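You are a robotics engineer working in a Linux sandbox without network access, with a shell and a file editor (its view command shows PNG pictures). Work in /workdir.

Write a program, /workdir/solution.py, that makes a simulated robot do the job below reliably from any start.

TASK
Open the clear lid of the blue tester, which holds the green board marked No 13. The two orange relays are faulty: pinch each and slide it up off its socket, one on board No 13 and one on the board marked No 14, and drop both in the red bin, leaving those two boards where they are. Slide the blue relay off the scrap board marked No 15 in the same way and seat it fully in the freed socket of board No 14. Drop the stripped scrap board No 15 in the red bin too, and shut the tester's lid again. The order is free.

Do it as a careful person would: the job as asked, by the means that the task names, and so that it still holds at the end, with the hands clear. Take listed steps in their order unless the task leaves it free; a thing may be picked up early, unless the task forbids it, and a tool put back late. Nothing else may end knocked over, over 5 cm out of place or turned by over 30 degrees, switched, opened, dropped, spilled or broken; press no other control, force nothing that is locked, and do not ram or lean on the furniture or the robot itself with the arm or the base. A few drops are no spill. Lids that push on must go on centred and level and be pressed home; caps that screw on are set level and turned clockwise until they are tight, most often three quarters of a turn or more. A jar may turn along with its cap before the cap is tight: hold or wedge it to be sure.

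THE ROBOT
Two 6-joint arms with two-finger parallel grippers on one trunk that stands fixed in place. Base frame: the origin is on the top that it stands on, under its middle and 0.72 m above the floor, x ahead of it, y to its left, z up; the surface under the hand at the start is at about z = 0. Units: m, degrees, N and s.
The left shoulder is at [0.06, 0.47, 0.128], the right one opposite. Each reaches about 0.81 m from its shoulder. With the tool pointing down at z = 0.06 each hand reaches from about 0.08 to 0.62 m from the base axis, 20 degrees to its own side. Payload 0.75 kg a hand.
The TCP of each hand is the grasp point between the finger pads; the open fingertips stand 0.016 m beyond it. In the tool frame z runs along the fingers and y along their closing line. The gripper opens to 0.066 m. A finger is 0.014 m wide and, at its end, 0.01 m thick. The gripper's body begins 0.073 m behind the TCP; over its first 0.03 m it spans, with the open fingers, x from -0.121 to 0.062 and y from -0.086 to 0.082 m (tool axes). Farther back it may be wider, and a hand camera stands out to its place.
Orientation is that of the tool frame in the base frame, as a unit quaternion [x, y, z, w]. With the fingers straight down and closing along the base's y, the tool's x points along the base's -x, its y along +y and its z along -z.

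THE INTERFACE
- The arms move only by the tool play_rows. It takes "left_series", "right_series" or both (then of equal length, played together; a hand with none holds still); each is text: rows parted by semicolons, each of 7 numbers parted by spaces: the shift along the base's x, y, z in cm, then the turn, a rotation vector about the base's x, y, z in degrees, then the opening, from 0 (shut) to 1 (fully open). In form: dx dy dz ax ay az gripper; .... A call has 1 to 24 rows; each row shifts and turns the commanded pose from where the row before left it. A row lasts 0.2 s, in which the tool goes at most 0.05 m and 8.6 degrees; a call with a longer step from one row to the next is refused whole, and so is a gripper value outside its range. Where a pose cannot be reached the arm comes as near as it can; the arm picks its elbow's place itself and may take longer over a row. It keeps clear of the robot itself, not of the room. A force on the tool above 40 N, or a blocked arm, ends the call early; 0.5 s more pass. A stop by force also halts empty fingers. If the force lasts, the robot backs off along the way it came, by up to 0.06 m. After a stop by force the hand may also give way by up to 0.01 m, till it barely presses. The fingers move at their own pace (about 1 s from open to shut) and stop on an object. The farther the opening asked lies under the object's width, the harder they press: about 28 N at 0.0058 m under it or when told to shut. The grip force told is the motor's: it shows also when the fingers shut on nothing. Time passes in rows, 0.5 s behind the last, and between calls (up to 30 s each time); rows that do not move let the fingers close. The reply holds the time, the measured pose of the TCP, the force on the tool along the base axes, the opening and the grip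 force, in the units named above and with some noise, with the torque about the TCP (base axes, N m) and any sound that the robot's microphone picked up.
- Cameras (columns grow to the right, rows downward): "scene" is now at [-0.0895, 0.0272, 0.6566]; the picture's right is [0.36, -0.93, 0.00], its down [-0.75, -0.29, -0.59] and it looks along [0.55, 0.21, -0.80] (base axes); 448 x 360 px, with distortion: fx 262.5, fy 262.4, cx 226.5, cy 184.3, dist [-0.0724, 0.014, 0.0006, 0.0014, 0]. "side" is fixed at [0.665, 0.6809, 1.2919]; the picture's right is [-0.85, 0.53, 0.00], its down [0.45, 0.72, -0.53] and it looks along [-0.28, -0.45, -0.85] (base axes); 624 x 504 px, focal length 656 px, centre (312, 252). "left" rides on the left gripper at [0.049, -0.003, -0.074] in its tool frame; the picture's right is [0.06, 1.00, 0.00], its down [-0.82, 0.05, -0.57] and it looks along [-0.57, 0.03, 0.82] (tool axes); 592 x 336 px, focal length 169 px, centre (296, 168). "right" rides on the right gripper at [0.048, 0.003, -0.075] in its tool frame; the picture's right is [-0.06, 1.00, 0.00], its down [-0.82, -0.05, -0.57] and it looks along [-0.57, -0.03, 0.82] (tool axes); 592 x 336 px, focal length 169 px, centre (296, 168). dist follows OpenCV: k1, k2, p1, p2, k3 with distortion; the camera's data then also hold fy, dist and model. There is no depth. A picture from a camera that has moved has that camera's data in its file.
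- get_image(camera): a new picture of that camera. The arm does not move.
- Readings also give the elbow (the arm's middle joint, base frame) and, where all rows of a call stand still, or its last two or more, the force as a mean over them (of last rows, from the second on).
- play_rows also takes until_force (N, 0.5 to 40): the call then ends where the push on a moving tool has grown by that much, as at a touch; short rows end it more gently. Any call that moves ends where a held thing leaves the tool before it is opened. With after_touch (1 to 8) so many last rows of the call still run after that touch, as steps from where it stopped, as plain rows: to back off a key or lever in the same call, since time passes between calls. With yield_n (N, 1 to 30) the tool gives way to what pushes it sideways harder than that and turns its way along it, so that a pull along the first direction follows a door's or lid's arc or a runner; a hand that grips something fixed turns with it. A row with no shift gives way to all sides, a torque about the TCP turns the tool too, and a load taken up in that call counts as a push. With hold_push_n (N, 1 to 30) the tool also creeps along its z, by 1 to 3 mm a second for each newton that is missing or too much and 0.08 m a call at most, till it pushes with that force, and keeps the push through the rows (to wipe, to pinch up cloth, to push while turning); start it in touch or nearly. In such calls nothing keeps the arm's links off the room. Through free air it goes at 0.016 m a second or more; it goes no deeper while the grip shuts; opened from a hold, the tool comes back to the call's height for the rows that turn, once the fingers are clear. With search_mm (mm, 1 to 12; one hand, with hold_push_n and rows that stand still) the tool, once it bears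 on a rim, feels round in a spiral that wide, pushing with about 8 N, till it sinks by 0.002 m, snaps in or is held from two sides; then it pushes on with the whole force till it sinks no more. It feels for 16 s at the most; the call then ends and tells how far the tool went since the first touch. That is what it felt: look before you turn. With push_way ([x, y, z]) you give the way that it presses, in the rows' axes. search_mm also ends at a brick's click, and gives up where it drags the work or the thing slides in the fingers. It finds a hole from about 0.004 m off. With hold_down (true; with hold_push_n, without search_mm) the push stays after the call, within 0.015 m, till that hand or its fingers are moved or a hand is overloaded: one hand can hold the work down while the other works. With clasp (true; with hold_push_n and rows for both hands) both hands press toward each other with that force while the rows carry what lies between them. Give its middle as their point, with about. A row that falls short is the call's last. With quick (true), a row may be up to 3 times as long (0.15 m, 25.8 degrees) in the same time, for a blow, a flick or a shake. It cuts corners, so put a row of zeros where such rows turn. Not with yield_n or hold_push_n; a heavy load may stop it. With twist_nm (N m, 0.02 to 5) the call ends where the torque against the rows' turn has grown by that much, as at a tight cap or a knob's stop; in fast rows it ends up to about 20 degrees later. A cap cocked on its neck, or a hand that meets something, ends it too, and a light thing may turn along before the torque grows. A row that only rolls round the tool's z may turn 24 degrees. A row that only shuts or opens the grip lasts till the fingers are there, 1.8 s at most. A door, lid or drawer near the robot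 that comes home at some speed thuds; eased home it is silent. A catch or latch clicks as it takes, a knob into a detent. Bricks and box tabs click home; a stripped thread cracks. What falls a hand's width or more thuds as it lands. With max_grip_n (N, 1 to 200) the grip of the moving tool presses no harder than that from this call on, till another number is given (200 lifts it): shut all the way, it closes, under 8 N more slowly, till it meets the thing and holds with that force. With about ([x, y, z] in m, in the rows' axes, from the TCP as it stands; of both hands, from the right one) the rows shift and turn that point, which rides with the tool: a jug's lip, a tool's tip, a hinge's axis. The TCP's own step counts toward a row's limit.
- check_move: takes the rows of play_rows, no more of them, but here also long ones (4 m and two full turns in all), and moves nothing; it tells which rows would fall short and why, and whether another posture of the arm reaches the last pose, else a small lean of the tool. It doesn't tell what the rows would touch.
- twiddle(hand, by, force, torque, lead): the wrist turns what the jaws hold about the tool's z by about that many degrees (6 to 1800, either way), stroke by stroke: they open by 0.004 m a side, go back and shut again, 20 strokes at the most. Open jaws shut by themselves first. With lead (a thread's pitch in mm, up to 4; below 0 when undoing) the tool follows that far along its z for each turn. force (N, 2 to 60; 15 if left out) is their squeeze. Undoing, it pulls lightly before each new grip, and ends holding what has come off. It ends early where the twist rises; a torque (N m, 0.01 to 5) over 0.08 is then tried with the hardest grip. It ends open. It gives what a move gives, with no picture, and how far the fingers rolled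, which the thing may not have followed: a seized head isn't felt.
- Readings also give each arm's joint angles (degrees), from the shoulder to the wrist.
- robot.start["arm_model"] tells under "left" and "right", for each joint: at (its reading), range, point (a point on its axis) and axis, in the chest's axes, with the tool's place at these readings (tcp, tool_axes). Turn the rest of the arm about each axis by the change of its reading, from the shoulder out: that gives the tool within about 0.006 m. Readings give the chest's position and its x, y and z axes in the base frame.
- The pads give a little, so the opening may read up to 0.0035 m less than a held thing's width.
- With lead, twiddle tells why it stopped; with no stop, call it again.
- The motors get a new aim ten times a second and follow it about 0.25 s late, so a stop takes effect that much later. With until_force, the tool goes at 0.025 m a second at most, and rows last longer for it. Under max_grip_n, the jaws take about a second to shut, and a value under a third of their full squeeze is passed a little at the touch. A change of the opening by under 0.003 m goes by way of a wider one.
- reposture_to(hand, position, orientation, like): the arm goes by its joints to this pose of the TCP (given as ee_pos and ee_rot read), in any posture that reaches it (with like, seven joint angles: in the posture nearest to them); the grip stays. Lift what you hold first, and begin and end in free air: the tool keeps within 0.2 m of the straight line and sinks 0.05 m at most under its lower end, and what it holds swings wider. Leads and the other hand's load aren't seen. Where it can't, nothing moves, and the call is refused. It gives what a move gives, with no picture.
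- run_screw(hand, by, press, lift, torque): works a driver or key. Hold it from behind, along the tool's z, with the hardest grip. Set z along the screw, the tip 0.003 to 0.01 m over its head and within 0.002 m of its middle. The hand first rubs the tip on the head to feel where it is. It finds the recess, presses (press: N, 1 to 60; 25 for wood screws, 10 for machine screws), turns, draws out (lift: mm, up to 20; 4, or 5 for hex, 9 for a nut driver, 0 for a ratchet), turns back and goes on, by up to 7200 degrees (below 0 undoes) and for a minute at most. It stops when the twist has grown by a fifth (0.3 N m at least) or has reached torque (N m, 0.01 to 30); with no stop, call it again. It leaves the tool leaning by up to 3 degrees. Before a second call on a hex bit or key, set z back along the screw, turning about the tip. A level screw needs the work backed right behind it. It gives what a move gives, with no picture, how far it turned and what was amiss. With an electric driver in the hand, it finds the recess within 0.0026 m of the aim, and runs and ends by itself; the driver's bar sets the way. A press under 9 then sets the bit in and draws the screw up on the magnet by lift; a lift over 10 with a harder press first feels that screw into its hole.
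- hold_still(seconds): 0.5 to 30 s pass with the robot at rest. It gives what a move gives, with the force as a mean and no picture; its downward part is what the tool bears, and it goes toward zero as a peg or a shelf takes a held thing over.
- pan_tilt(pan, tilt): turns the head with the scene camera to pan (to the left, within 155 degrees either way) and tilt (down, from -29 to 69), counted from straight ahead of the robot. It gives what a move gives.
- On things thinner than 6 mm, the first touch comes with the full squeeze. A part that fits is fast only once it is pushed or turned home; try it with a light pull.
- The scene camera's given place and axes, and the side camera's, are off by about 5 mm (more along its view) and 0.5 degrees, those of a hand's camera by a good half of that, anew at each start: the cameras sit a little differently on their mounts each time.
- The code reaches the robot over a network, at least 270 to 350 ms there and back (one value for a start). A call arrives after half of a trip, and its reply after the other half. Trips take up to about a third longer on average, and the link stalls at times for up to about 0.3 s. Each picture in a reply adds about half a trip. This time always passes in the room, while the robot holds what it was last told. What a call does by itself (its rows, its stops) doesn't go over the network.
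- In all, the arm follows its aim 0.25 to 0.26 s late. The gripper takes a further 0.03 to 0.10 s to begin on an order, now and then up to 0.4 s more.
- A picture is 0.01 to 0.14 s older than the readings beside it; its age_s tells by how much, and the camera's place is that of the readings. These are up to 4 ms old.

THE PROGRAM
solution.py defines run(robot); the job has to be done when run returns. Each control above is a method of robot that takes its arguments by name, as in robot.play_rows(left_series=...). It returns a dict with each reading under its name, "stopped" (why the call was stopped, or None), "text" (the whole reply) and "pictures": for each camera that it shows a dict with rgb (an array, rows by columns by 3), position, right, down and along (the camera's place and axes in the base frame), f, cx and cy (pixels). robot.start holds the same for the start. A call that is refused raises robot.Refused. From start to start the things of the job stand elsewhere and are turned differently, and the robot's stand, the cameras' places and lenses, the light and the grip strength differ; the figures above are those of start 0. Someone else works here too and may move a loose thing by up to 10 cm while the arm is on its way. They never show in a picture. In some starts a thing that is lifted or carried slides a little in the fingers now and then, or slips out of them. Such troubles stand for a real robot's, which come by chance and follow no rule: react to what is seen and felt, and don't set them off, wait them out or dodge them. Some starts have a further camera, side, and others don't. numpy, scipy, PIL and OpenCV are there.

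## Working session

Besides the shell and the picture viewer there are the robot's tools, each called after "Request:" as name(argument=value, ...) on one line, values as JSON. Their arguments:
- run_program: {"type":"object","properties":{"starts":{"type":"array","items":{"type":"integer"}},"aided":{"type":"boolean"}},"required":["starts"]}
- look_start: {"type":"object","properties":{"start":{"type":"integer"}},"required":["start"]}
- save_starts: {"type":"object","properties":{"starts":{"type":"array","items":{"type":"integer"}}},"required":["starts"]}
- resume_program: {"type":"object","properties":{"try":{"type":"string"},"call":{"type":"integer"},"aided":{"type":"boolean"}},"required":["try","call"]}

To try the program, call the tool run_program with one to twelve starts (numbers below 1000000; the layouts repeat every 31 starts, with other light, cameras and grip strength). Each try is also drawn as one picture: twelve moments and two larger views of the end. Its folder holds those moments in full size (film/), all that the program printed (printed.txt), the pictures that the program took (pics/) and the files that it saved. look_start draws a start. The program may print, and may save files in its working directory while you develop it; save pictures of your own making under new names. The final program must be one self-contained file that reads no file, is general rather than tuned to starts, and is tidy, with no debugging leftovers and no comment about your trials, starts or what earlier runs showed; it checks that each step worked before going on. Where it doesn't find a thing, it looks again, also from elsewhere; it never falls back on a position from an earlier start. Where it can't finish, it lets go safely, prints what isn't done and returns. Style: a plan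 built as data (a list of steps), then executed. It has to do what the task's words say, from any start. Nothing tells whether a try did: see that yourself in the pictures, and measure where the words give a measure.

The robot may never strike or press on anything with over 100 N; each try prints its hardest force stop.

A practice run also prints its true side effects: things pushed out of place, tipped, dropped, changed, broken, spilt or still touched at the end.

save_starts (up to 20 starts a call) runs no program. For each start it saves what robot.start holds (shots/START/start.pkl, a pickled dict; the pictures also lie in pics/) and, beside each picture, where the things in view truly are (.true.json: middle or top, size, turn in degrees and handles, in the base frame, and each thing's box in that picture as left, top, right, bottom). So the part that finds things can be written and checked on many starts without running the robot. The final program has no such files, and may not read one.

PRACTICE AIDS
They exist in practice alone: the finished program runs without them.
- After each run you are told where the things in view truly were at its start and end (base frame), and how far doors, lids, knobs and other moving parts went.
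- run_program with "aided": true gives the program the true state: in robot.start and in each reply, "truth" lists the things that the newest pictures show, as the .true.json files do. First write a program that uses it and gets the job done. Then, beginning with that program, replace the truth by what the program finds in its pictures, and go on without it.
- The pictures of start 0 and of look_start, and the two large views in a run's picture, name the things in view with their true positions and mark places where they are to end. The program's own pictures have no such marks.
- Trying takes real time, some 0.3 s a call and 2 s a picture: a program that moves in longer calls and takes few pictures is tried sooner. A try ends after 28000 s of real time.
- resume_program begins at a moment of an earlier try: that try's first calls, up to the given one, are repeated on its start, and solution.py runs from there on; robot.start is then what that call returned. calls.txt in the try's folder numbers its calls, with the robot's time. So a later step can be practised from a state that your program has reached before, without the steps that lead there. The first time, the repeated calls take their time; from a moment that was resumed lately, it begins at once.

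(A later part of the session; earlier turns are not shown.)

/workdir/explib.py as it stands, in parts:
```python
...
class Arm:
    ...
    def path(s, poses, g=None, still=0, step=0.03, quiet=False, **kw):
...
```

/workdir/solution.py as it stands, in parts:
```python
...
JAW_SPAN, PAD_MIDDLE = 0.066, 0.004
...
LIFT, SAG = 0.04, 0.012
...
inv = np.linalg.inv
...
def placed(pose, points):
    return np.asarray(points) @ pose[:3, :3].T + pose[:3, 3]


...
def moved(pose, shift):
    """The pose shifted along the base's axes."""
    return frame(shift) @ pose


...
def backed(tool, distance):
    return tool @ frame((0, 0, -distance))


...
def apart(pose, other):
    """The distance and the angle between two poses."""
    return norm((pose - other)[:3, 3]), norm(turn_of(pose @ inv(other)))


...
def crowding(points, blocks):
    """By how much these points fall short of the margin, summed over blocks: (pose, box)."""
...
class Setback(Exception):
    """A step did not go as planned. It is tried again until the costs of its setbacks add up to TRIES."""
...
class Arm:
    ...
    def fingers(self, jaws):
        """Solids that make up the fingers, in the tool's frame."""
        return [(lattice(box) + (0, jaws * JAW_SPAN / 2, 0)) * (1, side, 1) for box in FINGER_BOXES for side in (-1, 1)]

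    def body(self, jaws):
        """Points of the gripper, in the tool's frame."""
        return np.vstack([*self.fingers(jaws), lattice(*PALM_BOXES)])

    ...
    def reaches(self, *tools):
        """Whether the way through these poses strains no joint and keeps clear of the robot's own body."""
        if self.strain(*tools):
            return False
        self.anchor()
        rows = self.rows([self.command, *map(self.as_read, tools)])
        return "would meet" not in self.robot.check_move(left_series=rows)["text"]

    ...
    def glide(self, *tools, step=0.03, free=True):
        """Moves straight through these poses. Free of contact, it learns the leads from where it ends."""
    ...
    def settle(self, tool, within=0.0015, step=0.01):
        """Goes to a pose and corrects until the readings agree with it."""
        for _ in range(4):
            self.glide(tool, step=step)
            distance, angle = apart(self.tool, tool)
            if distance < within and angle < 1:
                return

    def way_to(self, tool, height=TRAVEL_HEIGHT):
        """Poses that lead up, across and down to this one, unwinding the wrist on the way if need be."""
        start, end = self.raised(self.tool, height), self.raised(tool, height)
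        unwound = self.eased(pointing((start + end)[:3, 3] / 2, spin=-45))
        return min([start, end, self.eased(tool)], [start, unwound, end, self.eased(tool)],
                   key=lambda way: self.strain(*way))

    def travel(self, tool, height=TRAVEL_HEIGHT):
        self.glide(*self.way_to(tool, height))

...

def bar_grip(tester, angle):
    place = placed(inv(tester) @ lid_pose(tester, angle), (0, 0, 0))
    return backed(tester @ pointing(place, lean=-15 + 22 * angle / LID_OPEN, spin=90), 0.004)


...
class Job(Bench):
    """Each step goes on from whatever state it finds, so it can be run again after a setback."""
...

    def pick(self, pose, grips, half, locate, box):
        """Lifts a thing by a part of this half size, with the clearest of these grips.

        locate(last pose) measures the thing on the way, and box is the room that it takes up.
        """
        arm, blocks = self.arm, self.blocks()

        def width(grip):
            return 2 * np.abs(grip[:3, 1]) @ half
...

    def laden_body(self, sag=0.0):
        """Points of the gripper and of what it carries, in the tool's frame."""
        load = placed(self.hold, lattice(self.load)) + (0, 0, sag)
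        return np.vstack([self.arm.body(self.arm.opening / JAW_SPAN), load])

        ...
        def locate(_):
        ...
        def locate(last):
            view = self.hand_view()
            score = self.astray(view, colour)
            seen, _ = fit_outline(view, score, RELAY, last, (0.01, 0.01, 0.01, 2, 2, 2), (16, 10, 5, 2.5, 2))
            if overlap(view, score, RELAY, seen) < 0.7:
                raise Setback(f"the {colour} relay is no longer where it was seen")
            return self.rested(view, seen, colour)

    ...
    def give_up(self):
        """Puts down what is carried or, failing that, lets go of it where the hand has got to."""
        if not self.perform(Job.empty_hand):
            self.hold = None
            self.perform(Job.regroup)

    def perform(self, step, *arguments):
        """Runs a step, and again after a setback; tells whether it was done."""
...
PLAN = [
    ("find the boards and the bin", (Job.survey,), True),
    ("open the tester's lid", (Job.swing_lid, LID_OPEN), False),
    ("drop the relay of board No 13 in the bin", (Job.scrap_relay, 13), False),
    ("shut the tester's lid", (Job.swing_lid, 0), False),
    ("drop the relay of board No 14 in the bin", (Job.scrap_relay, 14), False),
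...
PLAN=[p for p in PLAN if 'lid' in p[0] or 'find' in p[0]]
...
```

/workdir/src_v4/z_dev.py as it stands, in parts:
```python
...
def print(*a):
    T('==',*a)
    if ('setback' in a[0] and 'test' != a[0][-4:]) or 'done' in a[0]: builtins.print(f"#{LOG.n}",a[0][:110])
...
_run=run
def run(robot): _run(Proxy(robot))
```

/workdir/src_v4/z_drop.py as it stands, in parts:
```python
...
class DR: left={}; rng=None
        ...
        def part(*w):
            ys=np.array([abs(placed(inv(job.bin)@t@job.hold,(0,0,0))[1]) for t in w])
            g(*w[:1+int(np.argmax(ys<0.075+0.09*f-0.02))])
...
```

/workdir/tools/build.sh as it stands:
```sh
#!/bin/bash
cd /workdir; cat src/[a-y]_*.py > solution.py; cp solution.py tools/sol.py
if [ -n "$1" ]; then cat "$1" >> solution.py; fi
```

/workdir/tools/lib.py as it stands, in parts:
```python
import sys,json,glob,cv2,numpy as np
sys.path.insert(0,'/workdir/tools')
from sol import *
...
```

```bash
cd /workdir && cat src/b_vision.py
```

```text
# ---------------------------------------------------------------- geometry

inv = np.linalg.inv
norm = np.linalg.norm


def frame(shift=(0, 0, 0), turn=(0, 0, 0)):
    """The pose with this shift and this rotation vector."""
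    pose = np.eye(4)
    pose[:3, :3] = cv2.Rodrigues(np.radians(np.array(turn, float)))[0]
    pose[:3, 3] = shift
    return pose


def placed(pose, points):
    return np.asarray(points) @ pose[:3, :3].T + pose[:3, 3]


def turn_of(pose):
    return Rotation.from_matrix(pose[:3, :3]).as_rotvec(degrees=True)


def heading(pose):
    return np.degrees(np.arctan2(pose[1, 0], pose[0, 0]))


def moved(pose, shift):
    """The pose shifted along the base's axes."""
    return frame(shift) @ pose


def turned(pose, turn, pivot):
    """The pose turned about a point by a rotation vector in the base's axes."""
    return frame(pivot, turn) @ moved(pose, -pivot)


def pointing(place, lean=0, spin=0):
    """A tool pose with the fingers down; lean tips the wrist toward +x and spin turns the jaws from y."""
    return frame(place, (0, lean, 0)) @ frame(turn=(0, 0, spin)) @ frame(turn=(0, 180, 0))


def backed(tool, distance):
    return tool @ frame((0, 0, -distance))


def tilt_of(pose):
    return np.degrees(np.arccos(np.clip(pose[2, 2], -1, 1)))


def at_height(points, z):
    return np.column_stack([points, np.full(len(points), z)])


def apart(pose, other):
    """The distance and the angle between two poses."""
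    return norm((pose - other)[:3, 3]), norm(turn_of(pose @ inv(other)))


def between(poses, step):
    """Poses at most a step apart on the straight way through these, without the first."""
    for here, goal in zip(poses, poses[1:]):
        shift, turn = (goal - here)[:3, 3], turn_of(goal @ inv(here))
        count = int(max(norm(shift) / step, norm(turn) / min(8, 200 * step))) + 1
        for share in np.arange(1, count + 1) / count:
            yield frame(here[:3, 3] + share * shift, share * turn) @ moved(here, -here[:3, 3])


def lattice(*boxes):
    """Points that fill these boxes."""
    sides = [[np.linspace(low, high, int((high - low) / 0.013) + 2) for low, high in zip(*box)] for box in boxes]
    return np.array([point for side in sides for point in itertools.product(*side)])


def crowding(points, blocks):
    """By how much these points fall short of the margin, summed over blocks: (pose, box)."""
    total = 0.0
    for pose, (low, high) in blocks:
        local = placed(inv(pose), points)
        total += max(0.0, MARGIN - np.maximum(low - local, local - high).max(1).min())
    return total


# ---------------------------------------------------------------- vision

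def blur(image, sigma):
    return cv2.GaussianBlur(image, (0, 0), sigma)


def tint(rgb, colour):
    """How strongly each pixel has this colour, whatever its brightness: above 0 where it has."""
    r, g, b = np.moveaxis(rgb, -1, 0)
    excess = {"green": np.minimum(g - r, 2.5 * (g - b)) - 0.08 * g,
              "red": r - np.maximum(g, b) - 3 * np.abs(g - b) - 0.15 * r,
              "orange": np.minimum(np.maximum(0.48 * r - b, 0.71 * r - g), 3 * np.minimum(r - g, g - b) - 0.33 * r),
              "blue": b - g - 0.22 * b}[colour]
    return excess / (rgb.max(-1) + 20)


class View:
    """A picture, freed of its colour cast, together with the pose of the camera that took it."""

    def __init__(self, picture):
        rgb = picture["rgb"].astype(np.float32)
        greys = rgb[(np.ptp(rgb, axis=-1) < 0.35 * rgb.max(-1)) & (rgb.max(-1) < 245)]
        self.rgb = rgb / np.median(greys / greys.mean(1, keepdims=True), 0)
        self.focal = np.array([picture["f"], picture.get("fy", picture["f"])])
        self.centre = np.array([picture["cx"], picture["cy"]]) - 0.5
        self.dist = np.array(picture.get("dist", np.zeros(5)), float)
        axes = np.column_stack([picture["right"], picture["down"], picture["along"]])
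        self.camera = frame(picture["position"], Rotation.from_matrix(axes).as_rotvec(degrees=True))

    def project(self, points):
        """The pixels (column, row) at which these points show."""
        local = placed(inv(self.camera), points)
        x, y = np.moveaxis(local[..., :2] / np.maximum(local[..., 2:], 1e-3), -1, 0)
        if self.dist.any():
            k1, k2, p1, p2, k3 = self.dist
            r = np.minimum(x * x + y * y, 2.5)
            gain = 1 + r * (k1 + r * (k2 + r * k3))
            x, y = (x * gain + 2 * p1 * x * y + p2 * (r + 2 * x * x),
                    y * gain + 2 * p2 * x * y + p1 * (r + 2 * y * y))
        return np.stack([x, y], -1) * self.focal + self.centre

    def on_level(self, pixel, z):
        """The point at height z that shows at this pixel."""
        lens = np.array([[self.focal[0], 0, self.centre[0]], [0, self.focal[1], self.centre[1]], [0, 0, 1]])
        ray = cv2.undistortPoints(np.array([[pixel]], float), lens, self.dist)
        ray = self.camera[:3, :3] @ np.append(ray, 1)
        return self.camera[:3, 3] + ray * (z - self.camera[2, 3]) / min(ray[2], -1e-3)

    def flat(self, plane, half, step):
        """The picture redrawn on a plane's xy, and the place in that plane of each cell."""
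        cells = np.stack(np.meshgrid(*(np.arange(-h, h, step) for h in half), [0.0], indexing="ij"), -1)[:, :, 0]
        pixels = self.project(placed(plane, cells)).clip(-9, 9999).astype(np.float32)
        return cv2.remap(self.rgb, pixels, None, cv2.INTER_CUBIC).clip(0, 255), cells[..., :2]


def sample(image, pixels):
    return map_coordinates(image, [pixels[..., 1], pixels[..., 0]], float, order=1, cval=np.nan)


def adjust(pose, misfit, spread, scale, first):
    """The pose that makes most of misfit(pose) small, held to the first guess by spread (m, degrees)."""
    def trial(x):
        return first @ frame(*(x * spread).reshape(2, 3))

    offset = inv(first) @ pose
    x = np.r_[offset[:3, 3], turn_of(offset)] / spread
    for _ in range(5):
        error = misfit(trial(x)) / scale
        slope = np.array([misfit(trial(x + 1e-3 * axis)) / scale - error for axis in np.eye(6)]) / 1e-3
        weighted = slope / (1 + error ** 2)
        x -= np.linalg.solve(weighted @ slope.T + np.eye(6), weighted @ error + x)
    return trial(x)


def bright_spots(image, cells, size):
    """Where round bright spots of this radius lie on green, strongest first."""
    step = cells[0, 1, 1] - cells[0, 0, 1]
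    s = blur(image[..., 0], 0.7 * size / step) - blur(image[..., 0], 1.6 * size / step)
    around = blur(image, 4 * size / step)
    peak = (s == cv2.dilate(s, np.ones((7, 7)))) & (s > 1.5) & (around[..., 1] > around[..., 0] + 8)
    i, j = np.nonzero(np.pad(peak[1:-1, 1:-1], 1))
    gi, gj = (s[i + 1, j] - s[i - 1, j]) / 2, (s[i, j + 1] - s[i, j - 1]) / 2
    ii, jj = s[i + 1, j] + s[i - 1, j] - 2 * s[i, j], s[i, j + 1] + s[i, j - 1] - 2 * s[i, j]
    ij = (s[i + 1, j + 1] + s[i - 1, j - 1] - s[i + 1, j - 1] - s[i - 1, j + 1]) / 4
    det = ii * jj - ij ** 2
    spots = cells[i, j] - step * np.column_stack([jj * gi - ij * gj, ii * gj - ij * gi]) / (det[:, None] + 1e-9)
    is_round = det > 0.15 * (ii + jj) ** 2
    return spots[is_round][np.argsort(-s[i, j][is_round])]


def likely_layings(spots, reach, turn):
    """The shifts, turns and scales that lay most of a board's dots on these spots."""
    weight = 1 / np.sqrt(cKDTree(spots).query_ball_point(spots, 0.006, return_length=True))
    edges = np.arange(-reach, reach, 0.0007)
    found = []
    for angle, scale in itertools.product(np.arange(-turn, turn + 1, 2.0), np.arange(0.92, 1.09, 0.027)):
        laid = scale * BOARD_DOTS @ frame(turn=(0, 0, angle))[:2, :2].T
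        gaps = (spots[:, None] - laid).reshape(-1, 2)
        bins = ((gaps + reach) / 0.0007).astype(int)
        inside = (np.abs(gaps) < reach - 0.0007).all(1)
        votes = np.bincount(bins[inside] @ (len(edges), 1), np.repeat(weight, len(laid))[inside], len(edges) ** 2)
        votes = votes.reshape(len(edges), -1).astype(np.float32)
        votes = blur(votes, 1.2) - blur(votes, 5)
        i, j = np.unravel_index(votes.argmax(), votes.shape)
        found.append((votes[i, j], edges[[i, j]] + 0.00035, angle, scale))
    return [laying[1:] for laying in sorted(found, key=lambda laying: -laying[0])[:4]]


def match_marks(view, board, first, groups, radii):
    """Fits the board's marks to the spots seen; gives its pose and the number of marks that agree."""
    for radius in radii:
        points, pixels = [], []
        for marks, seen in groups:
            if len(seen):
                marks = at_height(marks, BOARD_TOP)
                shown = view.project(placed(board, marks))
                size = norm(view.project(placed(board, marks + (0, radius, 0))) - shown, axis=1)
                gap, nearest = cKDTree(seen).query(shown)
                points.append(marks[gap < size])
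                pixels.append(seen[nearest[gap < size]])
        points, pixels = np.concatenate(points), np.concatenate(pixels)
        if len(points) < 8:
            return board, 0
        board = adjust(board, lambda pose: (view.project(placed(pose, points)) - pixels).ravel(),
                       (0.05, 0.05, 0.01, 3, 3, 20), max(0.2, 300 * radius), first)
    return board, int((norm(view.project(placed(board, points)) - pixels, axis=1) < 0.45).sum())


def fit_board(view, guess, reach=0.035, turn=12):
    """A board's pose from the dots and corner pads printed on it, or None."""
    def marks_seen(board, margin):
        top = board @ frame((0, 0, BOARD_TOP))
        image, cells = view.flat(top, BOARD_HALF + margin, 0.0003)
        dots, pads = bright_spots(image, cells, 0.00056)[:450], bright_spots(image, cells, 0.0016)[:60]
        return dots, [(marks, view.project(placed(top, at_height(spots, 0))))
                      for marks, spots in ((BOARD_DOTS, dots), (BOARD_PADS, pads))]

    dots, groups = marks_seen(guess, reach)
    if len(dots) < 20:
        return None
    fits = []
    for shift, angle, scale in likely_layings(dots, reach, turn):
        board = guess @ frame((*shift, 0), (0, 0, angle))
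        board[:3, 3] += (view.camera[:3, 3] - board[:3, 3]) * (1 - 1 / scale)
        fits.append(match_marks(view, board, board, groups, (0.002, 0.002, 0.0014, 0.001)))
    board = max(fits, key=lambda fit: fit[1])[0]
    board, count = match_marks(view, board, board, marks_seen(board, 0.003)[1], (0.001, 0.001, 0.0006))
    return board if count >= 20 else None


def silhouette(view, shape, pose):
    """The pixels that a shape (a list of convex solids) covers."""
    mask = np.zeros(view.rgb.shape[:2], np.uint8)
    for solid in shape:
        pixels = view.project(placed(pose, solid)).clip(-4000, 4000)
        cv2.fillConvexPoly(mask, cv2.convexHull(np.int32(16 * pixels)), 1, shift=4)
    return mask


def outline(view, shape, pose):
    """Points of a shape that lie on its outline in the picture, with the outward direction there."""
    points, normals = [], []
    for solid in shape:
        pixels = view.project(placed(pose, solid))
        ring = cv2.convexHull(pixels.astype(np.float32), returnPoints=False).ravel()
        for a, b in zip(ring, np.roll(ring, -1)):
            along = pixels[b] - pixels[a]
            shares = np.linspace(0.07, 0.93, min(80, int(norm(along) / 2.5)))
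            points += [solid[a] + share * (solid[b] - solid[a]) for share in shares]
            normals += [np.array([along[1], -along[0]]) / (norm(along) + 1e-9)] * len(shares)
    points, normals = np.reshape(points, (-1, 3)), np.reshape(normals, (-1, 2))
    beyond = view.project(placed(pose, points)) + 2.5 * normals
    free = sample(silhouette(view, shape, pose).astype(float), beyond) < 0.1
    return points[free], normals[free]


def fit_outline(view, score, shape, pose, spread, reaches):
    """Lays a shape's outline where score falls from 1 to 0; gives the pose and the share that fits."""
    first, share = pose, 0.0
    for reach in reaches:
        points, normals = outline(view, shape, pose)
        pixels = view.project(placed(pose, points))
        steps = np.arange(-reach - 1.5, reach + 1.6, 0.25)
        profile = sample(score, pixels[:, None] + steps[:, None] * normals[:, None])
        fall, steps = np.nan_to_num(profile[:, :-12] - profile[:, 12:]), steps[6:-6]
        if not len(points) or (fall.max(1) > 0.3).sum() < 12:
            return pose, 0.0
        best = (fall * (1 - 0.4 * np.abs(steps) / reach)).argmax(1)
        height = fall[np.arange(len(best)), best]
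        weight = np.maximum(fall - height[:, None] / 2, 0) * (np.abs(steps - steps[best, None]) < 2.5) + 1e-9
        edge = (pixels * normals).sum(1) + weight @ steps / weight.sum(1)

        def misfit(trial):
            return ((view.project(placed(trial, points)) * normals).sum(1) - edge)[height > 0.3]

        pose = adjust(pose, misfit, spread, max(0.5, reach / 5), first)
        share = (np.abs(misfit(pose)) < 1).sum() / max(20, np.isfinite(profile).all(1).sum())
    return pose, share


def coloured(view, colour):
    """A score that is 1 on this colour and 0 off it."""
    return np.clip(0.5 + tint(view.rgb, colour) / 0.25, 0, 1)


def overlap(view, score, shape, pose, patch=False):
    """How well a shape's silhouette and a patch of colour cover each other, from 0 to 1."""
    mask = silhouette(view, shape, pose) > 0
    return (mask & (score > 0.5)).sum() / max(1, (mask | patch).sum())


def grown(mask, pixels):
    return cv2.dilate(mask.astype(np.uint8), np.ones((2 * pixels + 1,) * 2)) > 0


def patches(score, least):
    """The patches of at least so many pixels where score is high, largest first: (mask, middle)."""
    count, labels, stats, middles = cv2.connectedComponentsWithStats((score > 0.5).astype(np.uint8))
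    order = sorted(range(1, count), key=lambda k: -stats[k, cv2.CC_STAT_AREA])
    return [(labels == k, middles[k]) for k in order if stats[k, cv2.CC_STAT_AREA] >= least]


FLAT = (0.1, 0.1, 1e-5, 1e-3, 1e-3, 40)


def find_bin(view):
    """The red bin's pose from a picture that shows all of it, or None."""
    score = coloured(view, "red")
    for patch, middle in patches(score, 500)[:2]:
        patch = binary_fill_holes(patch)
        guesses = [frame((*view.on_level(middle, 0.06)[:2], 0), (0, 0, yaw)) for yaw in range(0, 360, 30)]
        poses = [fit_outline(view, score, BIN, guess, FLAT, (16, 10, 6, 3, 2))[0] for guess in guesses]
        covers = [overlap(view, np.maximum(score, patch), BIN, pose, patch) for pose in poses]
        if max(covers) > 0.84:
            return poses[int(np.argmax(covers))]
    return None


def solid(score):
    """The score with its nearly convex patches filled out, over a relay's pins and print and to its pale edge."""
    score = cv2.morphologyEx(score, cv2.MORPH_CLOSE, np.ones((5, 5)))
    for patch, _ in patches(score, 100):
        hull = np.zeros(patch.shape, np.uint8)
        cv2.fillConvexPoly(hull, cv2.convexHull(np.argwhere(patch.T)), 1)
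        if patch.sum() > 0.65 * hull.sum():
            score = np.maximum(score, hull)
    return (score + cv2.dilate(score, np.ones((3, 3)))) / 2


def find_relays(view, score):
    """The poses of relays that show whole where score is high, however they lie; the likeliest first."""
    lyings = [frame(turn=(0, 0, yaw)) @ frame(turn=(0, pitch, 0)) for yaw, pitch in
              ((0, 0), (30, 0), (60, 0), (90, 0), (120, 0), (150, 0), (0, 90), (45, 90))]
    fits = []
    for (patch, middle), lying in itertools.product(patches(score, 150)[:10], lyings):
        place = view.on_level(middle, 0.03)
        size = silhouette(view, RELAY, moved(lying, place)).sum() / patch.sum()
        place += (place - view.camera[:3, 3]) * (np.sqrt(size) - 1)
        if -0.07 < place[2] < 0.14 and (np.abs(place[:2] - WORK_MIDDLE) < WORK_HALF).all():
            pose, share = fit_outline(view, score, RELAY, moved(lying, place), (0.02, 0.02, 0.02, 5, 5, 15),
                                      (10, 6, 4, 2, 2))
            cover = overlap(view, score, RELAY, pose, patch)
            if cover > 0.78:
                fits.append((cover + 0.1 * share - 0.1 * norm(pose[2, :3] - lying[2, :3]), pose))
    return [pose for _, pose in sorted(fits, key=lambda fit: -fit[0])]


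def label_of(view, relay):
    """The white print on top of a blue relay, as it shows if the relay has this pose."""
    pixels = view.project(placed(relay, RELAY_LABEL))
    return np.nan_to_num(sample(view.rgb[..., 0], pixels) / (sample(view.rgb[..., 2], pixels) + 15))


def fit_label(view, label, guess):
    """The blue relay's pose from its print as seen before, or None."""
    def strokes(image, sigma):
        detail = blur(image, sigma) - blur(image, 3 * sigma + 2)
        return detail[::2, ::2].ravel() / (detail.std() + 1e-6)

    pose = guess
    for sigma in (4, 4, 2, 1):
        wanted = strokes(label, sigma)
        pose = adjust(pose, lambda trial: strokes(label_of(view, trial), sigma) - wanted,
                      (0.005, 0.003, 0.005, 3, 10, 3), 1.0, guess)
    return pose if (strokes(label_of(view, pose), 1) * wanted).mean() > 0.7 else None


def green_places(view, plane, half=WORK_HALF):
    """Where boards seem to lie in a plane, as poses, clearest first."""
    step = 0.005
    image, cells = view.flat(plane, half, step)
    green = blur((tint(image, "green") > 0).astype(np.float32), 0.035 / step)
    peaks = (green == cv2.dilate(green, np.ones((17, 17)))) & (green > 0.2)
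    return [plane @ frame((*place, 0)) for place in cells[peaks][np.argsort(-green[peaks])]]


def lid_pose(tester, angle):
    """The frame of the lid's handle bar when the lid stands at this angle."""
    return tester @ frame(HINGE, (0, angle, 0)) @ frame(BAR - HINGE)


def fit_lid(view, tester, expected):
    """The lid's angle, from where its dark handle shows (first sought near the angle expected), or None."""
    light = np.log(view.rgb.max(-1) + 10)
    along = np.linspace(-1, 1, 21)[:, None] * (0, BAR_HALF, 0)
    angles, contrasts = np.arange(-2, 88, 0.5), []
    for angle in angles:
        bar = placed(lid_pose(tester, angle), along)
        side = np.cross(bar[0] - bar[-1], bar - view.camera[:3, 3])
        side /= norm(side, axis=1, keepdims=True)
        left, right, *core = (sample(light, view.project(bar + side * shift))
                              for shift in (-0.0058, 0.0058, -0.0025, 0, 0.0025))
        contrasts.append(np.nan_to_num(np.minimum(left, right) - np.mean(core, 0)).clip(-0.3, 0.8).mean())
    for reach in (10, 90):
        near = np.where(np.abs(angles - expected) < reach, contrasts, 0)
        if near.max() > 0.24:
            return angles[near.argmax()]
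    return None


def fit_mount(view, tool, brightness):
    """Where the hand camera truly sits on the tool, from the outline of the open fingers, or None."""
    darkness = 1 - np.clip((brightness - 50) / 90, 0, 1)
    seen, share = fit_outline(view, darkness, OPEN_FINGERS, tool, (0.005, 0.005, 0.004, 0.01, 0.01, 0.01),
                              (14, 8, 4, 2, 2))
    return inv(seen) @ view.camera if share > 0.45 else None
```

```bash
cd /workdir && cp -r src src_v5 && cat tools/ed.py && cat src/z_dev.py && cat > /tmp/e1.py <<'EOF'
import sys; sys.path.insert(0,'/workdir/tools')
from ed import *
s=open(J).read()
a=s.index('    def pick(self, pose, grips, half, locate, box):')
b=s.index('    def laden_body(self')
new='''    def best_grip(self, pose, grips, half):
        """The clearest of these grips on a part of this half size that is within reach."""
        arm, blocks = self.arm, self.blocks()

        def cramped(grip):
            sweep = np.vstack([arm.body(jaws_for(grip, half)) - (0, 0, back) for back in (0, 0.03, 0.06)])
            return round(crowding(placed(pose @ grip, sweep), blocks) / 0.005)

        for grip in sorted(grips, key=cramped)[:16]:
            if cramped(grip) <= 8 and arm.reaches(*arm.way_to(backed(pose @ grip, 0.06)), pose @ grip):
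                return grip
        raise Setback("there is no room or reach for a grip")

    def reach_for(self, pose, grips, half, locate):
        """Puts the open fingers round a thing, starting anew if it has moved; gives its pose and the grip."""
        arm = self.arm
        for _ in range(3):
            grip = self.best_grip(pose, grips, half)
            arm.travel(backed(pose @ grip, 0.06))
            arm.grip(jaws_for(grip, half))
            for distance, within in ((0.025, 0.003), (0, 0.0015)):
                pose, last = locate(pose), pose
                if not np.less(apart(pose, last), (0.025, 25)).all():
                    break
                arm.settle(backed(pose @ grip, distance), within)
            else:
                return pose, grip
        raise Setback("the thing does not stay where it was seen")

    def pick(self, pose, grips, half, locate, box):
        """Lifts a thing by a part of this half size, with one of these grips.

        locate(last pose) measures the thing on the way, and box is the room that it takes up.
        """
        arm = self.arm
        pose, grip = self.reach_for(pose, grips, half, locate)
        for distance in (0.003, 0.006, 0.02):
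            arm.grip(0.0)
            if arm.opening < width_in(grip, half) + 0.003:
                break
            arm.grip(jaws_for(grip, half))
            arm.settle(backed(pose @ grip, distance))
        else:
            raise Setback("the fingers close on more than they should")
        self.hold, self.load = inv(arm.tool) @ pose, box
        start = arm.tool
        for height in (0.004, 0.009, LIFT):
            arm.glide(moved(start, (0, 0, height)), step=0.003)

'''
s=s[:a]+new+s[b:]
s=s.replace('''def bar_grip(tester, angle):
''','''def width_in(grip, half):
    """How wide a part of this half size is between the fingers."""
    return 2 * np.abs(grip[:3, 1]) @ half


def jaws_for(grip, half):
    """How far the jaws open to go round such a part."""
    return min(1.0, (width_in(grip, half) + 0.024) / JAW_SPAN)


def bar_grip(tester, angle):
    """The tool's pose that holds the lid's handle at this angle."""
''')
a=s.index('def run(robot):')
s=s[:a]+'''def run(robot):
    job, undone, can_go_on = Job(robot), {}, True
    for name, step, vital in PLAN:
        if can_go_on:
            print(name)
            if job.perform(*step):
                undone.pop(step, None)
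                continue
            job.give_up()
            can_go_on = not vital
        undone.setdefault(step, name)
    print("Not done: " + "; ".join(undone.values()) if undone else "All done.")
'''
open(J,'w').write(s)
EOF
python3 /tmp/e1.py; tools/build.sh; awk 'length>120' solution.py; python3 -m pyflakes solution.py 2>&1 | head; wc -l solution.py
python3 - <<'EOF'
import re,ast
s=open('/workdir/solution.py').read()
t=ast.parse(s)
names=set()
for n in ast.walk(t):
    if isinstance(n,(ast.FunctionDef,ast.ClassDef)): names.add(n.name)
for n in t.body:
    if isinstance(n,ast.Assign):
        for x in ast.walk(n.targets[0]):
            if isinstance(x,ast.Name): names.add(x.id)
    if isinstance(n,(ast.Import,ast.ImportFrom)):
        for a in n.names: names.add(a.name)
for n in ast.walk(t):
    if isinstance(n,ast.Attribute) and isinstance(n.ctx,ast.Store): names.add(n.attr)
for n in sorted(names):
    c=len(re.findall(r'\b'+n+r'\b',s))
    if c<2: print(n,c)
EOF
```

```text
H,V,A,J,Z=['/workdir/src/'+n for n in('a_head.py','b_vision.py','c_arm.py','d_job.py','z_dev.py')]
def sub(path, old, new, n=1):
    s=open(path).read()
    assert s.count(old)>=1, (path, old[:60])
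    open(path,'w').write(s.replace(old,new,n))
def cut(path, start, end, new):
    s=open(path).read(); a=s.index(start); b=s.index(end,a) if end else len(s)
    open(path,'w').write(s[:a]+new+s[b:])


import builtins
np.set_printoptions(precision=1, suppress=True, linewidth=200)
_F=open('trace.txt','w')
class LOG: time=0; n=0; count=0; share=0
def T(*a): builtins.print(f"#{LOG.n} t{LOG.time:.0f}",*a,file=_F,flush=True)
def print(*a):
    T('==',*a)
    if ('setback' in a[0] and 'test' != a[0][-4:]) or 'done' in a[0]: builtins.print(f"#{LOG.n}",a[0][:110])
def P(p): return 'None' if p is None else f"{p[:3,3]*1000}{turn_of(p)}"
def D(p,q): return 'None' if p is None else f"{(p-q)[:3,3]*1000}{turn_of(p@inv(q))}"
def wrap(owner,name,after):
    f=owner[name] if isinstance(owner,dict) else getattr(owner,name)
    def g(*a,**k):
        r=f(*a,**k); after(r,*a,**k); return r
    owner.__setitem__(name,g) if isinstance(owner,dict) else setattr(owner,name,g)
G=globals()
wrap(Arm,'glide',lambda r,s,*t,**k:T(' to',t[-1][:3,3]*1000,'lean %.0f'%(180-tilt_of(t[-1])),'err',D(s.tool,t[-1]),'op %.1f'%(s.opening*1000)))
wrap(G,'match_marks',lambda r,*a:setattr(LOG,'count',r[1]))
wrap(G,'fit_outline',lambda r,*a:setattr(LOG,'share',r[1]))
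wrap(G,'fit_board',lambda r,v,g,**k:T('    board',LOG.count,D(r,g) if not k else P(r)))
wrap(G,'fit_lid',lambda r,*a:T('    lid',r))
wrap(G,'fit_mount',lambda r,*a:T('    mount',P(r),LOG.share))
wrap(G,'fit_label',lambda r,v,l,g:T('    label',D(r,g)))
wrap(Bench,'watch_bin',lambda r,s:T('    watch_bin',r,'%.2f'%LOG.share,P(s.bin)))
wrap(Bench,'see_bin',lambda r,s:T('    see_bin','%.2f'%(LOG.share),P(s.bin)))
wrap(Bench,'area_in_bin',lambda r,s,c:T('    area %.4f'%r))
wrap(Bench,'find_stray',lambda r,s,c:T('    stray',P(r)))
wrap(Job,'foot',lambda r,*a:T('    foot',r.mean(0)*1000,'off %.1f high %.1f'%(np.abs(r[:,:2]).max()*1000,r[:,2].max()*1000)))
wrap(G,'overlap',lambda r,*a:len(a)==4 and T('    present %.2f'%r))
class Proxy:
    def __init__(s, robot): s.r=robot; s.start=robot.start; s.Refused=robot.Refused
    def __getattr__(s, name):
        def call(**kw):
            r=getattr(s.r,name)(**kw); LOG.n+=1; LOG.time=r.get('time',LOG.time)
            extra=[l for l in r['text'].split('\n') if not l.startswith(('stops so','left_','right_','chest','head','time','left joints'))]
            if name!='get_image' and extra: T("TEXT",extra)
            if name=='get_image' and r.get('truth'): T('      truth',' '.join(f"{t['name'][:5]}{t['centre']}{t.get('yaw',t.get('now'))}/{t.get('tilt','')}" for t in r['truth'] if t['name'] in('relay','circuit board') and t['centre'][1]>-0.18))
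            return r
        return call
_run=run
def run(robot): _run(Proxy(robot))
python3.13: No module named pyflakes
1406 solution.py
numpy 1
```

Request:
run_program(starts=[99,100,101,102,103,104])

```text
start 99: the program ran to its end; ended at 423 s after 175 calls; force stops 0; side effects: none; picture: runs/038_start99/film.png
truly, at the start (base frame, m): tester lid middle [0.386, 0.42, 0.089], turned to -0.0 degrees (shut 0.0, open 85.0); relay middle [0.392, 0.472, 0.069], turned -90.0 degrees; reject bin middle [0.198, -0.067, 0.063], turned 84.0 degrees; relay middle [0.222, 0.202, 0.017], turned -90.0 degrees; relay middle [0.382, 0.202, 0.017], turned -90.0 degrees; relay socket of board No 14 top [0.222, 0.202, 0.002], turned -90.0 degrees; circuit board middle [0.38, 0.15, 0.01], turned -90.0 degrees; lid middle [0.43, -0.47, 0.236], turned -90.0 degrees; deionised water bottle middle [0.43, -0.47, 0.122], turned -90.0 degrees; tester start button middle [0.267, 0.385, 0.061], slid to -0.0 (shut 0.0, open 0.004); circuit board middle [0.39, 0.42, 0.062], turned -90.0 degrees; tester power switch middle [0.267, 0.335, 0.071], turned to 0.0 degrees (shut 0.0, open 90.0); board tester middle [0.355, 0.42, 0.035], turned -90.0 degrees; antistatic brush middle [0.27, -0.5, 0.018], turned -90.0 degrees; spare gripper jaw middle [0.26, -0.41, 0.006], turned -90.0 degrees; circuit board middle [0.435, -0.66, 0.064], turned -90.0 degrees
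truly, at the end (base frame, m): tester lid middle [0.386, 0.42, 0.089], turned to -0.0 degrees (shut 0.0, open 85.0); relay middle [0.163, -0.07, 0.019], turned -88.0 degrees; reject bin middle [0.198, -0.067, 0.063], turned 84.0 degrees; relay middle [0.215, -0.067, 0.019], turned -87.0 degrees; relay middle [0.223, 0.199, 0.017], turned -90.0 degrees; relay socket of board No 14 top [0.223, 0.2, 0.002], turned -90.0 degrees; circuit board middle [0.187, -0.047, 0.043], turned 174.0 degrees; lid middle [0.43, -0.47, 0.236], turned -90.0 degrees; tester power switch middle [0.267, 0.335, 0.071], turned to 0.0 degrees (shut 0.0, open 90.0); tester start button middle [0.267, 0.385, 0.061], slid to -0.0 (shut 0.0, open 0.004); deionised water bottle middle [0.43, -0.47, 0.122], turned -90.0 degrees; antistatic brush middle [0.27, -0.5, 0.018], turned -90.0 degrees; circuit board middle [0.39, 0.42, 0.062], turned -90.0 degrees; spare gripper jaw middle [0.26, -0.41, 0.006], turned -90.0 degrees; board tester middle [0.355, 0.42, 0.035], turned -90.0 degrees; circuit board middle [0.221, 0.148, 0.01], turned -90.0 degrees
truly, parts that move: tester lid turns from 0 (shut) to 85 (open) degrees: -0 at the start, -0 to 83.8 on the way, -0 at the end; tester start button slides from 0 (shut) to 4 (open) mm: -0 at the start, -0 to -0 on the way, -0 at the end; tester power switch turns from 0 (shut) to 90 (open) degrees: 0 at the start, 0 to 0 on the way, 0 at the end
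find the boards and the bin
open the tester's lid
drop the relay of board No 13 in the bin
shut the tester's lid
drop the relay of board No 14 in the bin
seat the blue relay on board No 14
drop board No 15 in the bin
see that the blue relay is still seated
take the hand clear
All done.

start 100: the program ran to its end; ended at 403 s after 177 calls; force stops 0; side effects: none; picture: runs/038_start100/film.png
truly, at the start (base frame, m): tester lid middle [0.386, 0.42, 0.089], turned to -0.0 degrees (shut 0.0, open 85.0); relay middle [0.392, 0.472, 0.069], turned -90.0 degrees; reject bin middle [0.221, -0.049, 0.063], turned 74.0 degrees; relay middle [0.222, 0.202, 0.017], turned -90.0 degrees; relay middle [0.382, 0.202, 0.017], turned -90.0 degrees; relay socket of board No 14 top [0.222, 0.202, 0.002], turned -90.0 degrees; circuit board middle [0.38, 0.15, 0.01], turned -90.0 degrees; lid middle [0.43, -0.47, 0.236], turned -90.0 degrees; deionised water bottle middle [0.43, -0.47, 0.122], turned -90.0 degrees; tester power switch middle [0.267, 0.335, 0.071], turned to 0.0 degrees (shut 0.0, open 90.0); tester start button middle [0.267, 0.385, 0.061], slid to -0.0 (shut 0.0, open 0.004); antistatic brush middle [0.27, -0.5, 0.018], turned -90.0 degrees; circuit board middle [0.39, 0.42, 0.062], turned -90.0 degrees; spare gripper jaw middle [0.26, -0.41, 0.006], turned -90.0 degrees; board tester middle [0.355, 0.42, 0.035], turned -90.0 degrees; circuit board middle [0.435, -0.66, 0.064], turned -90.0 degrees
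truly, at the end (base frame, m): tester lid middle [0.386, 0.42, 0.089], turned to -0.0 degrees (shut 0.0, open 85.0); relay middle [0.161, -0.034, 0.019], turned -113.0 degrees; reject bin middle [0.221, -0.047, 0.063], turned 74.0 degrees; relay middle [0.242, -0.053, 0.019], turned -103.0 degrees; relay middle [0.223, 0.2, 0.017], turned -89.0 degrees; relay socket of board No 14 top [0.223, 0.2, 0.002], turned -90.0 degrees; circuit board middle [0.216, -0.048, 0.044], turned 164.0 degrees; lid middle [0.43, -0.47, 0.236], turned -90.0 degrees; tester power switch middle [0.267, 0.335, 0.071], turned to 0.0 degrees (shut 0.0, open 90.0); tester start button middle [0.267, 0.385, 0.061], slid to -0.0 (shut 0.0, open 0.004); deionised water bottle middle [0.43, -0.47, 0.122], turned -90.0 degrees; antistatic brush middle [0.27, -0.5, 0.018], turned -90.0 degrees; circuit board middle [0.39, 0.42, 0.062], turned -90.0 degrees; spare gripper jaw middle [0.26, -0.41, 0.006], turned -90.0 degrees; board tester middle [0.355, 0.42, 0.035], turned -90.0 degrees; circuit board middle [0.221, 0.148, 0.01], turned -90.0 degrees
truly, parts that move: tester lid turns from 0 (shut) to 85 (open) degrees: -0 at the start, -0 to 82.9 on the way, -0 at the end; tester power switch turns from 0 (shut) to 90 (open) degrees: 0 at the start, 0 to 0 on the way, 0 at the end; tester start button slides from 0 (shut) to 4 (open) mm: -0 at the start, -0 to -0 on the way, -0 at the end
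find the boards and the bin
open the tester's lid
drop the relay of board No 13 in the bin
shut the tester's lid
drop the relay of board No 14 in the bin
seat the blue relay on board No 14
drop board No 15 in the bin
see that the blue relay is still seated
take the hand clear
All done.

start 101: the program ran to its end; ended at 415 s after 176 calls; force stops 0; side effects: none; picture: runs/038_start101/film.png
truly, at the start (base frame, m): tester lid middle [0.386, 0.47, 0.089], turned to -0.0 degrees (shut 0.0, open 85.0); relay middle [0.392, 0.522, 0.069], turned -90.0 degrees; reject bin middle [0.358, 0.017, 0.063], turned 94.0 degrees; relay middle [0.222, 0.252, 0.017], turned -90.0 degrees; relay middle [0.382, 0.252, 0.017], turned -90.0 degrees; relay socket of board No 14 top [0.222, 0.252, 0.002], turned -90.0 degrees; circuit board middle [0.38, 0.2, 0.01], turned -90.0 degrees; lid middle [0.43, -0.42, 0.236], turned -90.0 degrees; tester power switch middle [0.267, 0.385, 0.071], turned to 0.0 degrees (shut 0.0, open 90.0); deionised water bottle middle [0.43, -0.42, 0.122], turned -90.0 degrees; tester start button middle [0.267, 0.435, 0.061], slid to -0.0 (shut 0.0, open 0.004); antistatic brush middle [0.27, -0.45, 0.018], turned -90.0 degrees; circuit board middle [0.39, 0.47, 0.062], turned -90.0 degrees; board tester middle [0.355, 0.47, 0.035], turned -90.0 degrees; circuit board middle [0.435, -0.61, 0.064], turned -90.0 degrees; spare gripper jaw middle [0.26, -0.36, 0.006], turned -90.0 degrees
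truly, at the end (base frame, m): tester lid middle [0.386, 0.47, 0.089], turned to 0.0 degrees (shut 0.0, open 85.0); relay middle [0.294, -0.01, 0.029], turned -95.0 degrees; reject bin middle [0.357, 0.017, 0.063], turned 94.0 degrees; relay middle [0.368, 0.018, 0.019], turned -90.0 degrees; relay middle [0.223, 0.251, 0.017], turned -90.0 degrees; relay socket of board No 14 top [0.222, 0.252, 0.002], turned -90.0 degrees; circuit board middle [0.357, 0.037, 0.046], turned -178.0 degrees; lid middle [0.43, -0.42, 0.236], turned -90.0 degrees; tester power switch middle [0.267, 0.385, 0.071], turned to 0.0 degrees (shut 0.0, open 90.0); deionised water bottle middle [0.43, -0.42, 0.122], turned -90.0 degrees; tester start button middle [0.267, 0.435, 0.061], slid to -0.0 (shut 0.0, open 0.004); antistatic brush middle [0.27, -0.45, 0.018], turned -90.0 degrees; circuit board middle [0.22, 0.2, 0.01], turned -90.0 degrees; circuit board middle [0.435, -0.61, 0.064], turned -90.0 degrees; spare gripper jaw middle [0.26, -0.36, 0.006], turned -90.0 degrees; circuit board middle [0.39, 0.47, 0.062], turned -90.0 degrees
truly, parts that move: tester lid turns from 0 (shut) to 85 (open) degrees: -0 at the start, -0 to 82.8 on the way, 0 at the end; tester power switch turns from 0 (shut) to 90 (open) degrees: 0 at the start, 0 to 0 on the way, 0 at the end; tester start button slides from 0 (shut) to 4 (open) mm: -0 at the start, -0 to -0 on the way, -0 at the end
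find the boards and the bin
open the tester's lid
drop the relay of board No 13 in the bin
shut the tester's lid
drop the relay of board No 14 in the bin
seat the blue relay on board No 14
drop board No 15 in the bin
see that the blue relay is still seated
take the hand clear
All done.

start 102: the program ran to its end; ended at 393 s after 172 calls; force stops 0; side effects: none; picture: runs/038_start102/film.png
truly, at the start (base frame, m): tester lid middle [0.386, 0.42, 0.089], turned to -0.0 degrees (shut 0.0, open 85.0); relay middle [0.392, 0.472, 0.069], turned -90.0 degrees; reject bin middle [0.354, -0.062, 0.063], turned 91.0 degrees; relay middle [0.222, 0.202, 0.017], turned -90.0 degrees; relay middle [0.382, 0.202, 0.017], turned -90.0 degrees; relay socket of board No 14 top [0.222, 0.202, 0.002], turned -90.0 degrees; circuit board middle [0.38, 0.15, 0.01], turned -90.0 degrees; lid middle [0.43, -0.47, 0.236], turned -90.0 degrees; deionised water bottle middle [0.43, -0.47, 0.122], turned -90.0 degrees; tester power switch middle [0.267, 0.335, 0.071], turned to 0.0 degrees (shut 0.0, open 90.0); tester start button middle [0.267, 0.385, 0.061], slid to -0.0 (shut 0.0, open 0.004); antistatic brush middle [0.27, -0.5, 0.018], turned -90.0 degrees; spare gripper jaw middle [0.26, -0.41, 0.006], turned -90.0 degrees; circuit board middle [0.39, 0.42, 0.062], turned -90.0 degrees; circuit board middle [0.435, -0.66, 0.064], turned -90.0 degrees; board tester middle [0.355, 0.42, 0.035], turned -90.0 degrees
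truly, at the end (base frame, m): tester lid middle [0.386, 0.42, 0.089], turned to -0.0 degrees (shut 0.0, open 85.0); relay middle [0.312, -0.052, 0.019], turned 106.0 degrees; reject bin middle [0.354, -0.062, 0.063], turned 91.0 degrees; relay middle [0.395, -0.051, 0.02], turned -59.0 degrees; relay middle [0.223, 0.201, 0.017], turned -90.0 degrees; relay socket of board No 14 top [0.222, 0.202, 0.002], turned -90.0 degrees; circuit board middle [0.347, -0.075, 0.046], turned -179.0 degrees; lid middle [0.43, -0.47, 0.236], turned -90.0 degrees; tester power switch middle [0.267, 0.335, 0.071], turned to 0.0 degrees (shut 0.0, open 90.0); deionised water bottle middle [0.43, -0.47, 0.122], turned -90.0 degrees; tester start button middle [0.267, 0.385, 0.061], slid to -0.0 (shut 0.0, open 0.004); antistatic brush middle [0.27, -0.5, 0.018], turned -90.0 degrees; circuit board middle [0.39, 0.42, 0.062], turned -90.0 degrees; spare gripper jaw middle [0.26, -0.41, 0.006], turned -90.0 degrees; board tester middle [0.355, 0.42, 0.035], turned -90.0 degrees; circuit board middle [0.22, 0.15, 0.01], turned -90.0 degrees
truly, parts that move: tester lid turns from 0 (shut) to 85 (open) degrees: -0 at the start, -0 to 83 on the way, -0 at the end; tester power switch turns from 0 (shut) to 90 (open) degrees: 0 at the start, 0 to 0 on the way, 0 at the end; tester start button slides from 0 (shut) to 4 (open) mm: -0 at the start, -0 to -0 on the way, -0 at the end
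find the boards and the bin
open the tester's lid
drop the relay of board No 13 in the bin
shut the tester's lid
drop the relay of board No 14 in the bin
seat the blue relay on board No 14
drop board No 15 in the bin
see that the blue relay is still seated
take the hand clear
All done.

start 103: the program ran to its end; ended at 442 s after 189 calls; force stops 0; side effects: none; picture: runs/038_start103/film.png
truly, at the start (base frame, m): tester lid middle [0.386, 0.42, 0.089], turned to -0.0 degrees (shut 0.0, open 85.0); relay middle [0.392, 0.472, 0.069], turned -90.0 degrees; reject bin middle [0.252, -0.057, 0.063], turned 90.0 degrees; relay middle [0.222, 0.202, 0.017], turned -90.0 degrees; relay middle [0.382, 0.202, 0.017], turned -90.0 degrees; relay socket of board No 14 top [0.222, 0.202, 0.002], turned -90.0 degrees; circuit board middle [0.38, 0.15, 0.01], turned -90.0 degrees; lid middle [0.43, -0.47, 0.236], turned -90.0 degrees; deionised water bottle middle [0.43, -0.47, 0.122], turned -90.0 degrees; antistatic brush middle [0.27, -0.5, 0.018], turned -90.0 degrees; tester start button middle [0.267, 0.385, 0.061], slid to -0.0 (shut 0.0, open 0.004); tester power switch middle [0.267, 0.335, 0.071], turned to 0.0 degrees (shut 0.0, open 90.0); spare gripper jaw middle [0.26, -0.41, 0.006], turned -90.0 degrees; circuit board middle [0.39, 0.42, 0.062], turned -90.0 degrees; board tester middle [0.355, 0.42, 0.035], turned -90.0 degrees; circuit board middle [0.435, -0.66, 0.064], turned -90.0 degrees
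truly, at the end (base frame, m): tester lid middle [0.386, 0.42, 0.089], turned to -0.0 degrees (shut 0.0, open 85.0); relay middle [0.205, -0.069, 0.019], turned -129.0 degrees; reject bin middle [0.251, -0.057, 0.063], turned 90.0 degrees; relay middle [0.253, -0.09, 0.029], turned -109.0 degrees; relay middle [0.223, 0.201, 0.017], turned -90.0 degrees; relay socket of board No 14 top [0.222, 0.202, 0.002], turned -90.0 degrees; circuit board middle [0.249, -0.034, 0.044], turned -180.0 degrees; lid middle [0.43, -0.47, 0.236], turned -90.0 degrees; tester power switch middle [0.267, 0.335, 0.071], turned to 0.0 degrees (shut 0.0, open 90.0); tester start button middle [0.267, 0.385, 0.061], slid to -0.0 (shut 0.0, open 0.004); deionised water bottle middle [0.43, -0.47, 0.122], turned -90.0 degrees; antistatic brush middle [0.27, -0.5, 0.018], turned -90.0 degrees; circuit board middle [0.389, 0.419, 0.062], turned -90.0 degrees; board tester middle [0.355, 0.42, 0.035], turned -90.0 degrees; spare gripper jaw middle [0.26, -0.41, 0.006], turned -90.0 degrees; circuit board middle [0.22, 0.15, 0.01], turned -90.0 degrees
truly, parts that move: tester lid turns from 0 (shut) to 85 (open) degrees: -0 at the start, -0 to 83.4 on the way, -0 at the end; tester start button slides from 0 (shut) to 4 (open) mm: -0 at the start, -0 to -0 on the way, -0 at the end; tester power switch turns from 0 (shut) to 90 (open) degrees: 0 at the start, 0 to 0 on the way, 0 at the end
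find the boards and the bin
open the tester's lid
drop the relay of board No 13 in the bin
shut the tester's lid
drop the relay of board No 14 in the bin
seat the blue relay on board No 14
drop board No 15 in the bin
  setback: stopped in row 16 (left hand): the held thing left the tool; the commanded pose is now the measured one
see that the blue relay is still seated
take the hand clear
All done.

start 104: the program ran to its end; ended at 395 s after 171 calls; force stops 0; side effects: none; picture: runs/038_start104/film.png
truly, at the start (base frame, m): tester lid middle [0.386, 0.42, 0.089], turned to -0.0 degrees (shut 0.0, open 85.0); relay middle [0.392, 0.472, 0.069], turned -90.0 degrees; reject bin middle [0.407, -0.046, 0.063], turned 74.0 degrees; relay middle [0.222, 0.202, 0.017], turned -90.0 degrees; relay middle [0.382, 0.202, 0.017], turned -90.0 degrees; relay socket of board No 14 top [0.222, 0.202, 0.002], turned -90.0 degrees; circuit board middle [0.38, 0.15, 0.01], turned -90.0 degrees; lid middle [0.43, -0.47, 0.236], turned -90.0 degrees; tester power switch middle [0.267, 0.335, 0.071], turned to 0.0 degrees (shut 0.0, open 90.0); deionised water bottle middle [0.43, -0.47, 0.122], turned -90.0 degrees; tester start button middle [0.267, 0.385, 0.061], slid to -0.0 (shut 0.0, open 0.004); circuit board middle [0.39, 0.42, 0.062], turned -90.0 degrees; antistatic brush middle [0.27, -0.5, 0.018], turned -90.0 degrees; board tester middle [0.355, 0.42, 0.035], turned -90.0 degrees; spare gripper jaw middle [0.26, -0.41, 0.006], turned -90.0 degrees; circuit board middle [0.435, -0.66, 0.064], turned -90.0 degrees
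truly, at the end (base frame, m): tester lid middle [0.386, 0.42, 0.089], turned to -0.0 degrees (shut 0.0, open 85.0); relay middle [0.326, -0.075, 0.019], turned 73.0 degrees; reject bin middle [0.408, -0.044, 0.063], turned 74.0 degrees; relay middle [0.484, -0.062, 0.019], turned -113.0 degrees; relay middle [0.222, 0.2, 0.017], turned -90.0 degrees; relay socket of board No 14 top [0.222, 0.201, 0.002], turned -90.0 degrees; circuit board middle [0.405, -0.029, 0.039], turned 165.0 degrees; lid middle [0.43, -0.47, 0.236], turned -90.0 degrees; tester power switch middle [0.267, 0.335, 0.071], turned to 0.0 degrees (shut 0.0, open 90.0); deionised water bottle middle [0.43, -0.47, 0.122], turned -90.0 degrees; tester start button middle [0.267, 0.385, 0.061], slid to -0.0 (shut 0.0, open 0.004); antistatic brush middle [0.27, -0.5, 0.018], turned -90.0 degrees; circuit board middle [0.39, 0.419, 0.062], turned -90.0 degrees; spare gripper jaw middle [0.26, -0.41, 0.006], turned -90.0 degrees; board tester middle [0.355, 0.42, 0.035], turned -90.0 degrees; circuit board middle [0.22, 0.149, 0.01], turned -90.0 degrees
truly, parts that move: tester lid turns from 0 (shut) to 85 (open) degrees: -0 at the start, -0 to 83 on the way, -0 at the end; tester power switch turns from 0 (shut) to 90 (open) degrees: 0 at the start, 0 to 0 on the way, 0 at the end; tester start button slides from 0 (shut) to 4 (open) mm: -0 at the start, -0 to -0 on the way, -0 at the end; loader magazine door turns from 0 (shut) to 90 (open) degrees: 0 at the start, 0 to 0 on the way, 0 at the end
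find the boards and the bin
open the tester's lid
drop the relay of board No 13 in the bin
shut the tester's lid
drop the relay of board No 14 in the bin
seat the blue relay on board No 14
drop board No 15 in the bin
see that the blue relay is still seated
take the hand clear
All done.
```

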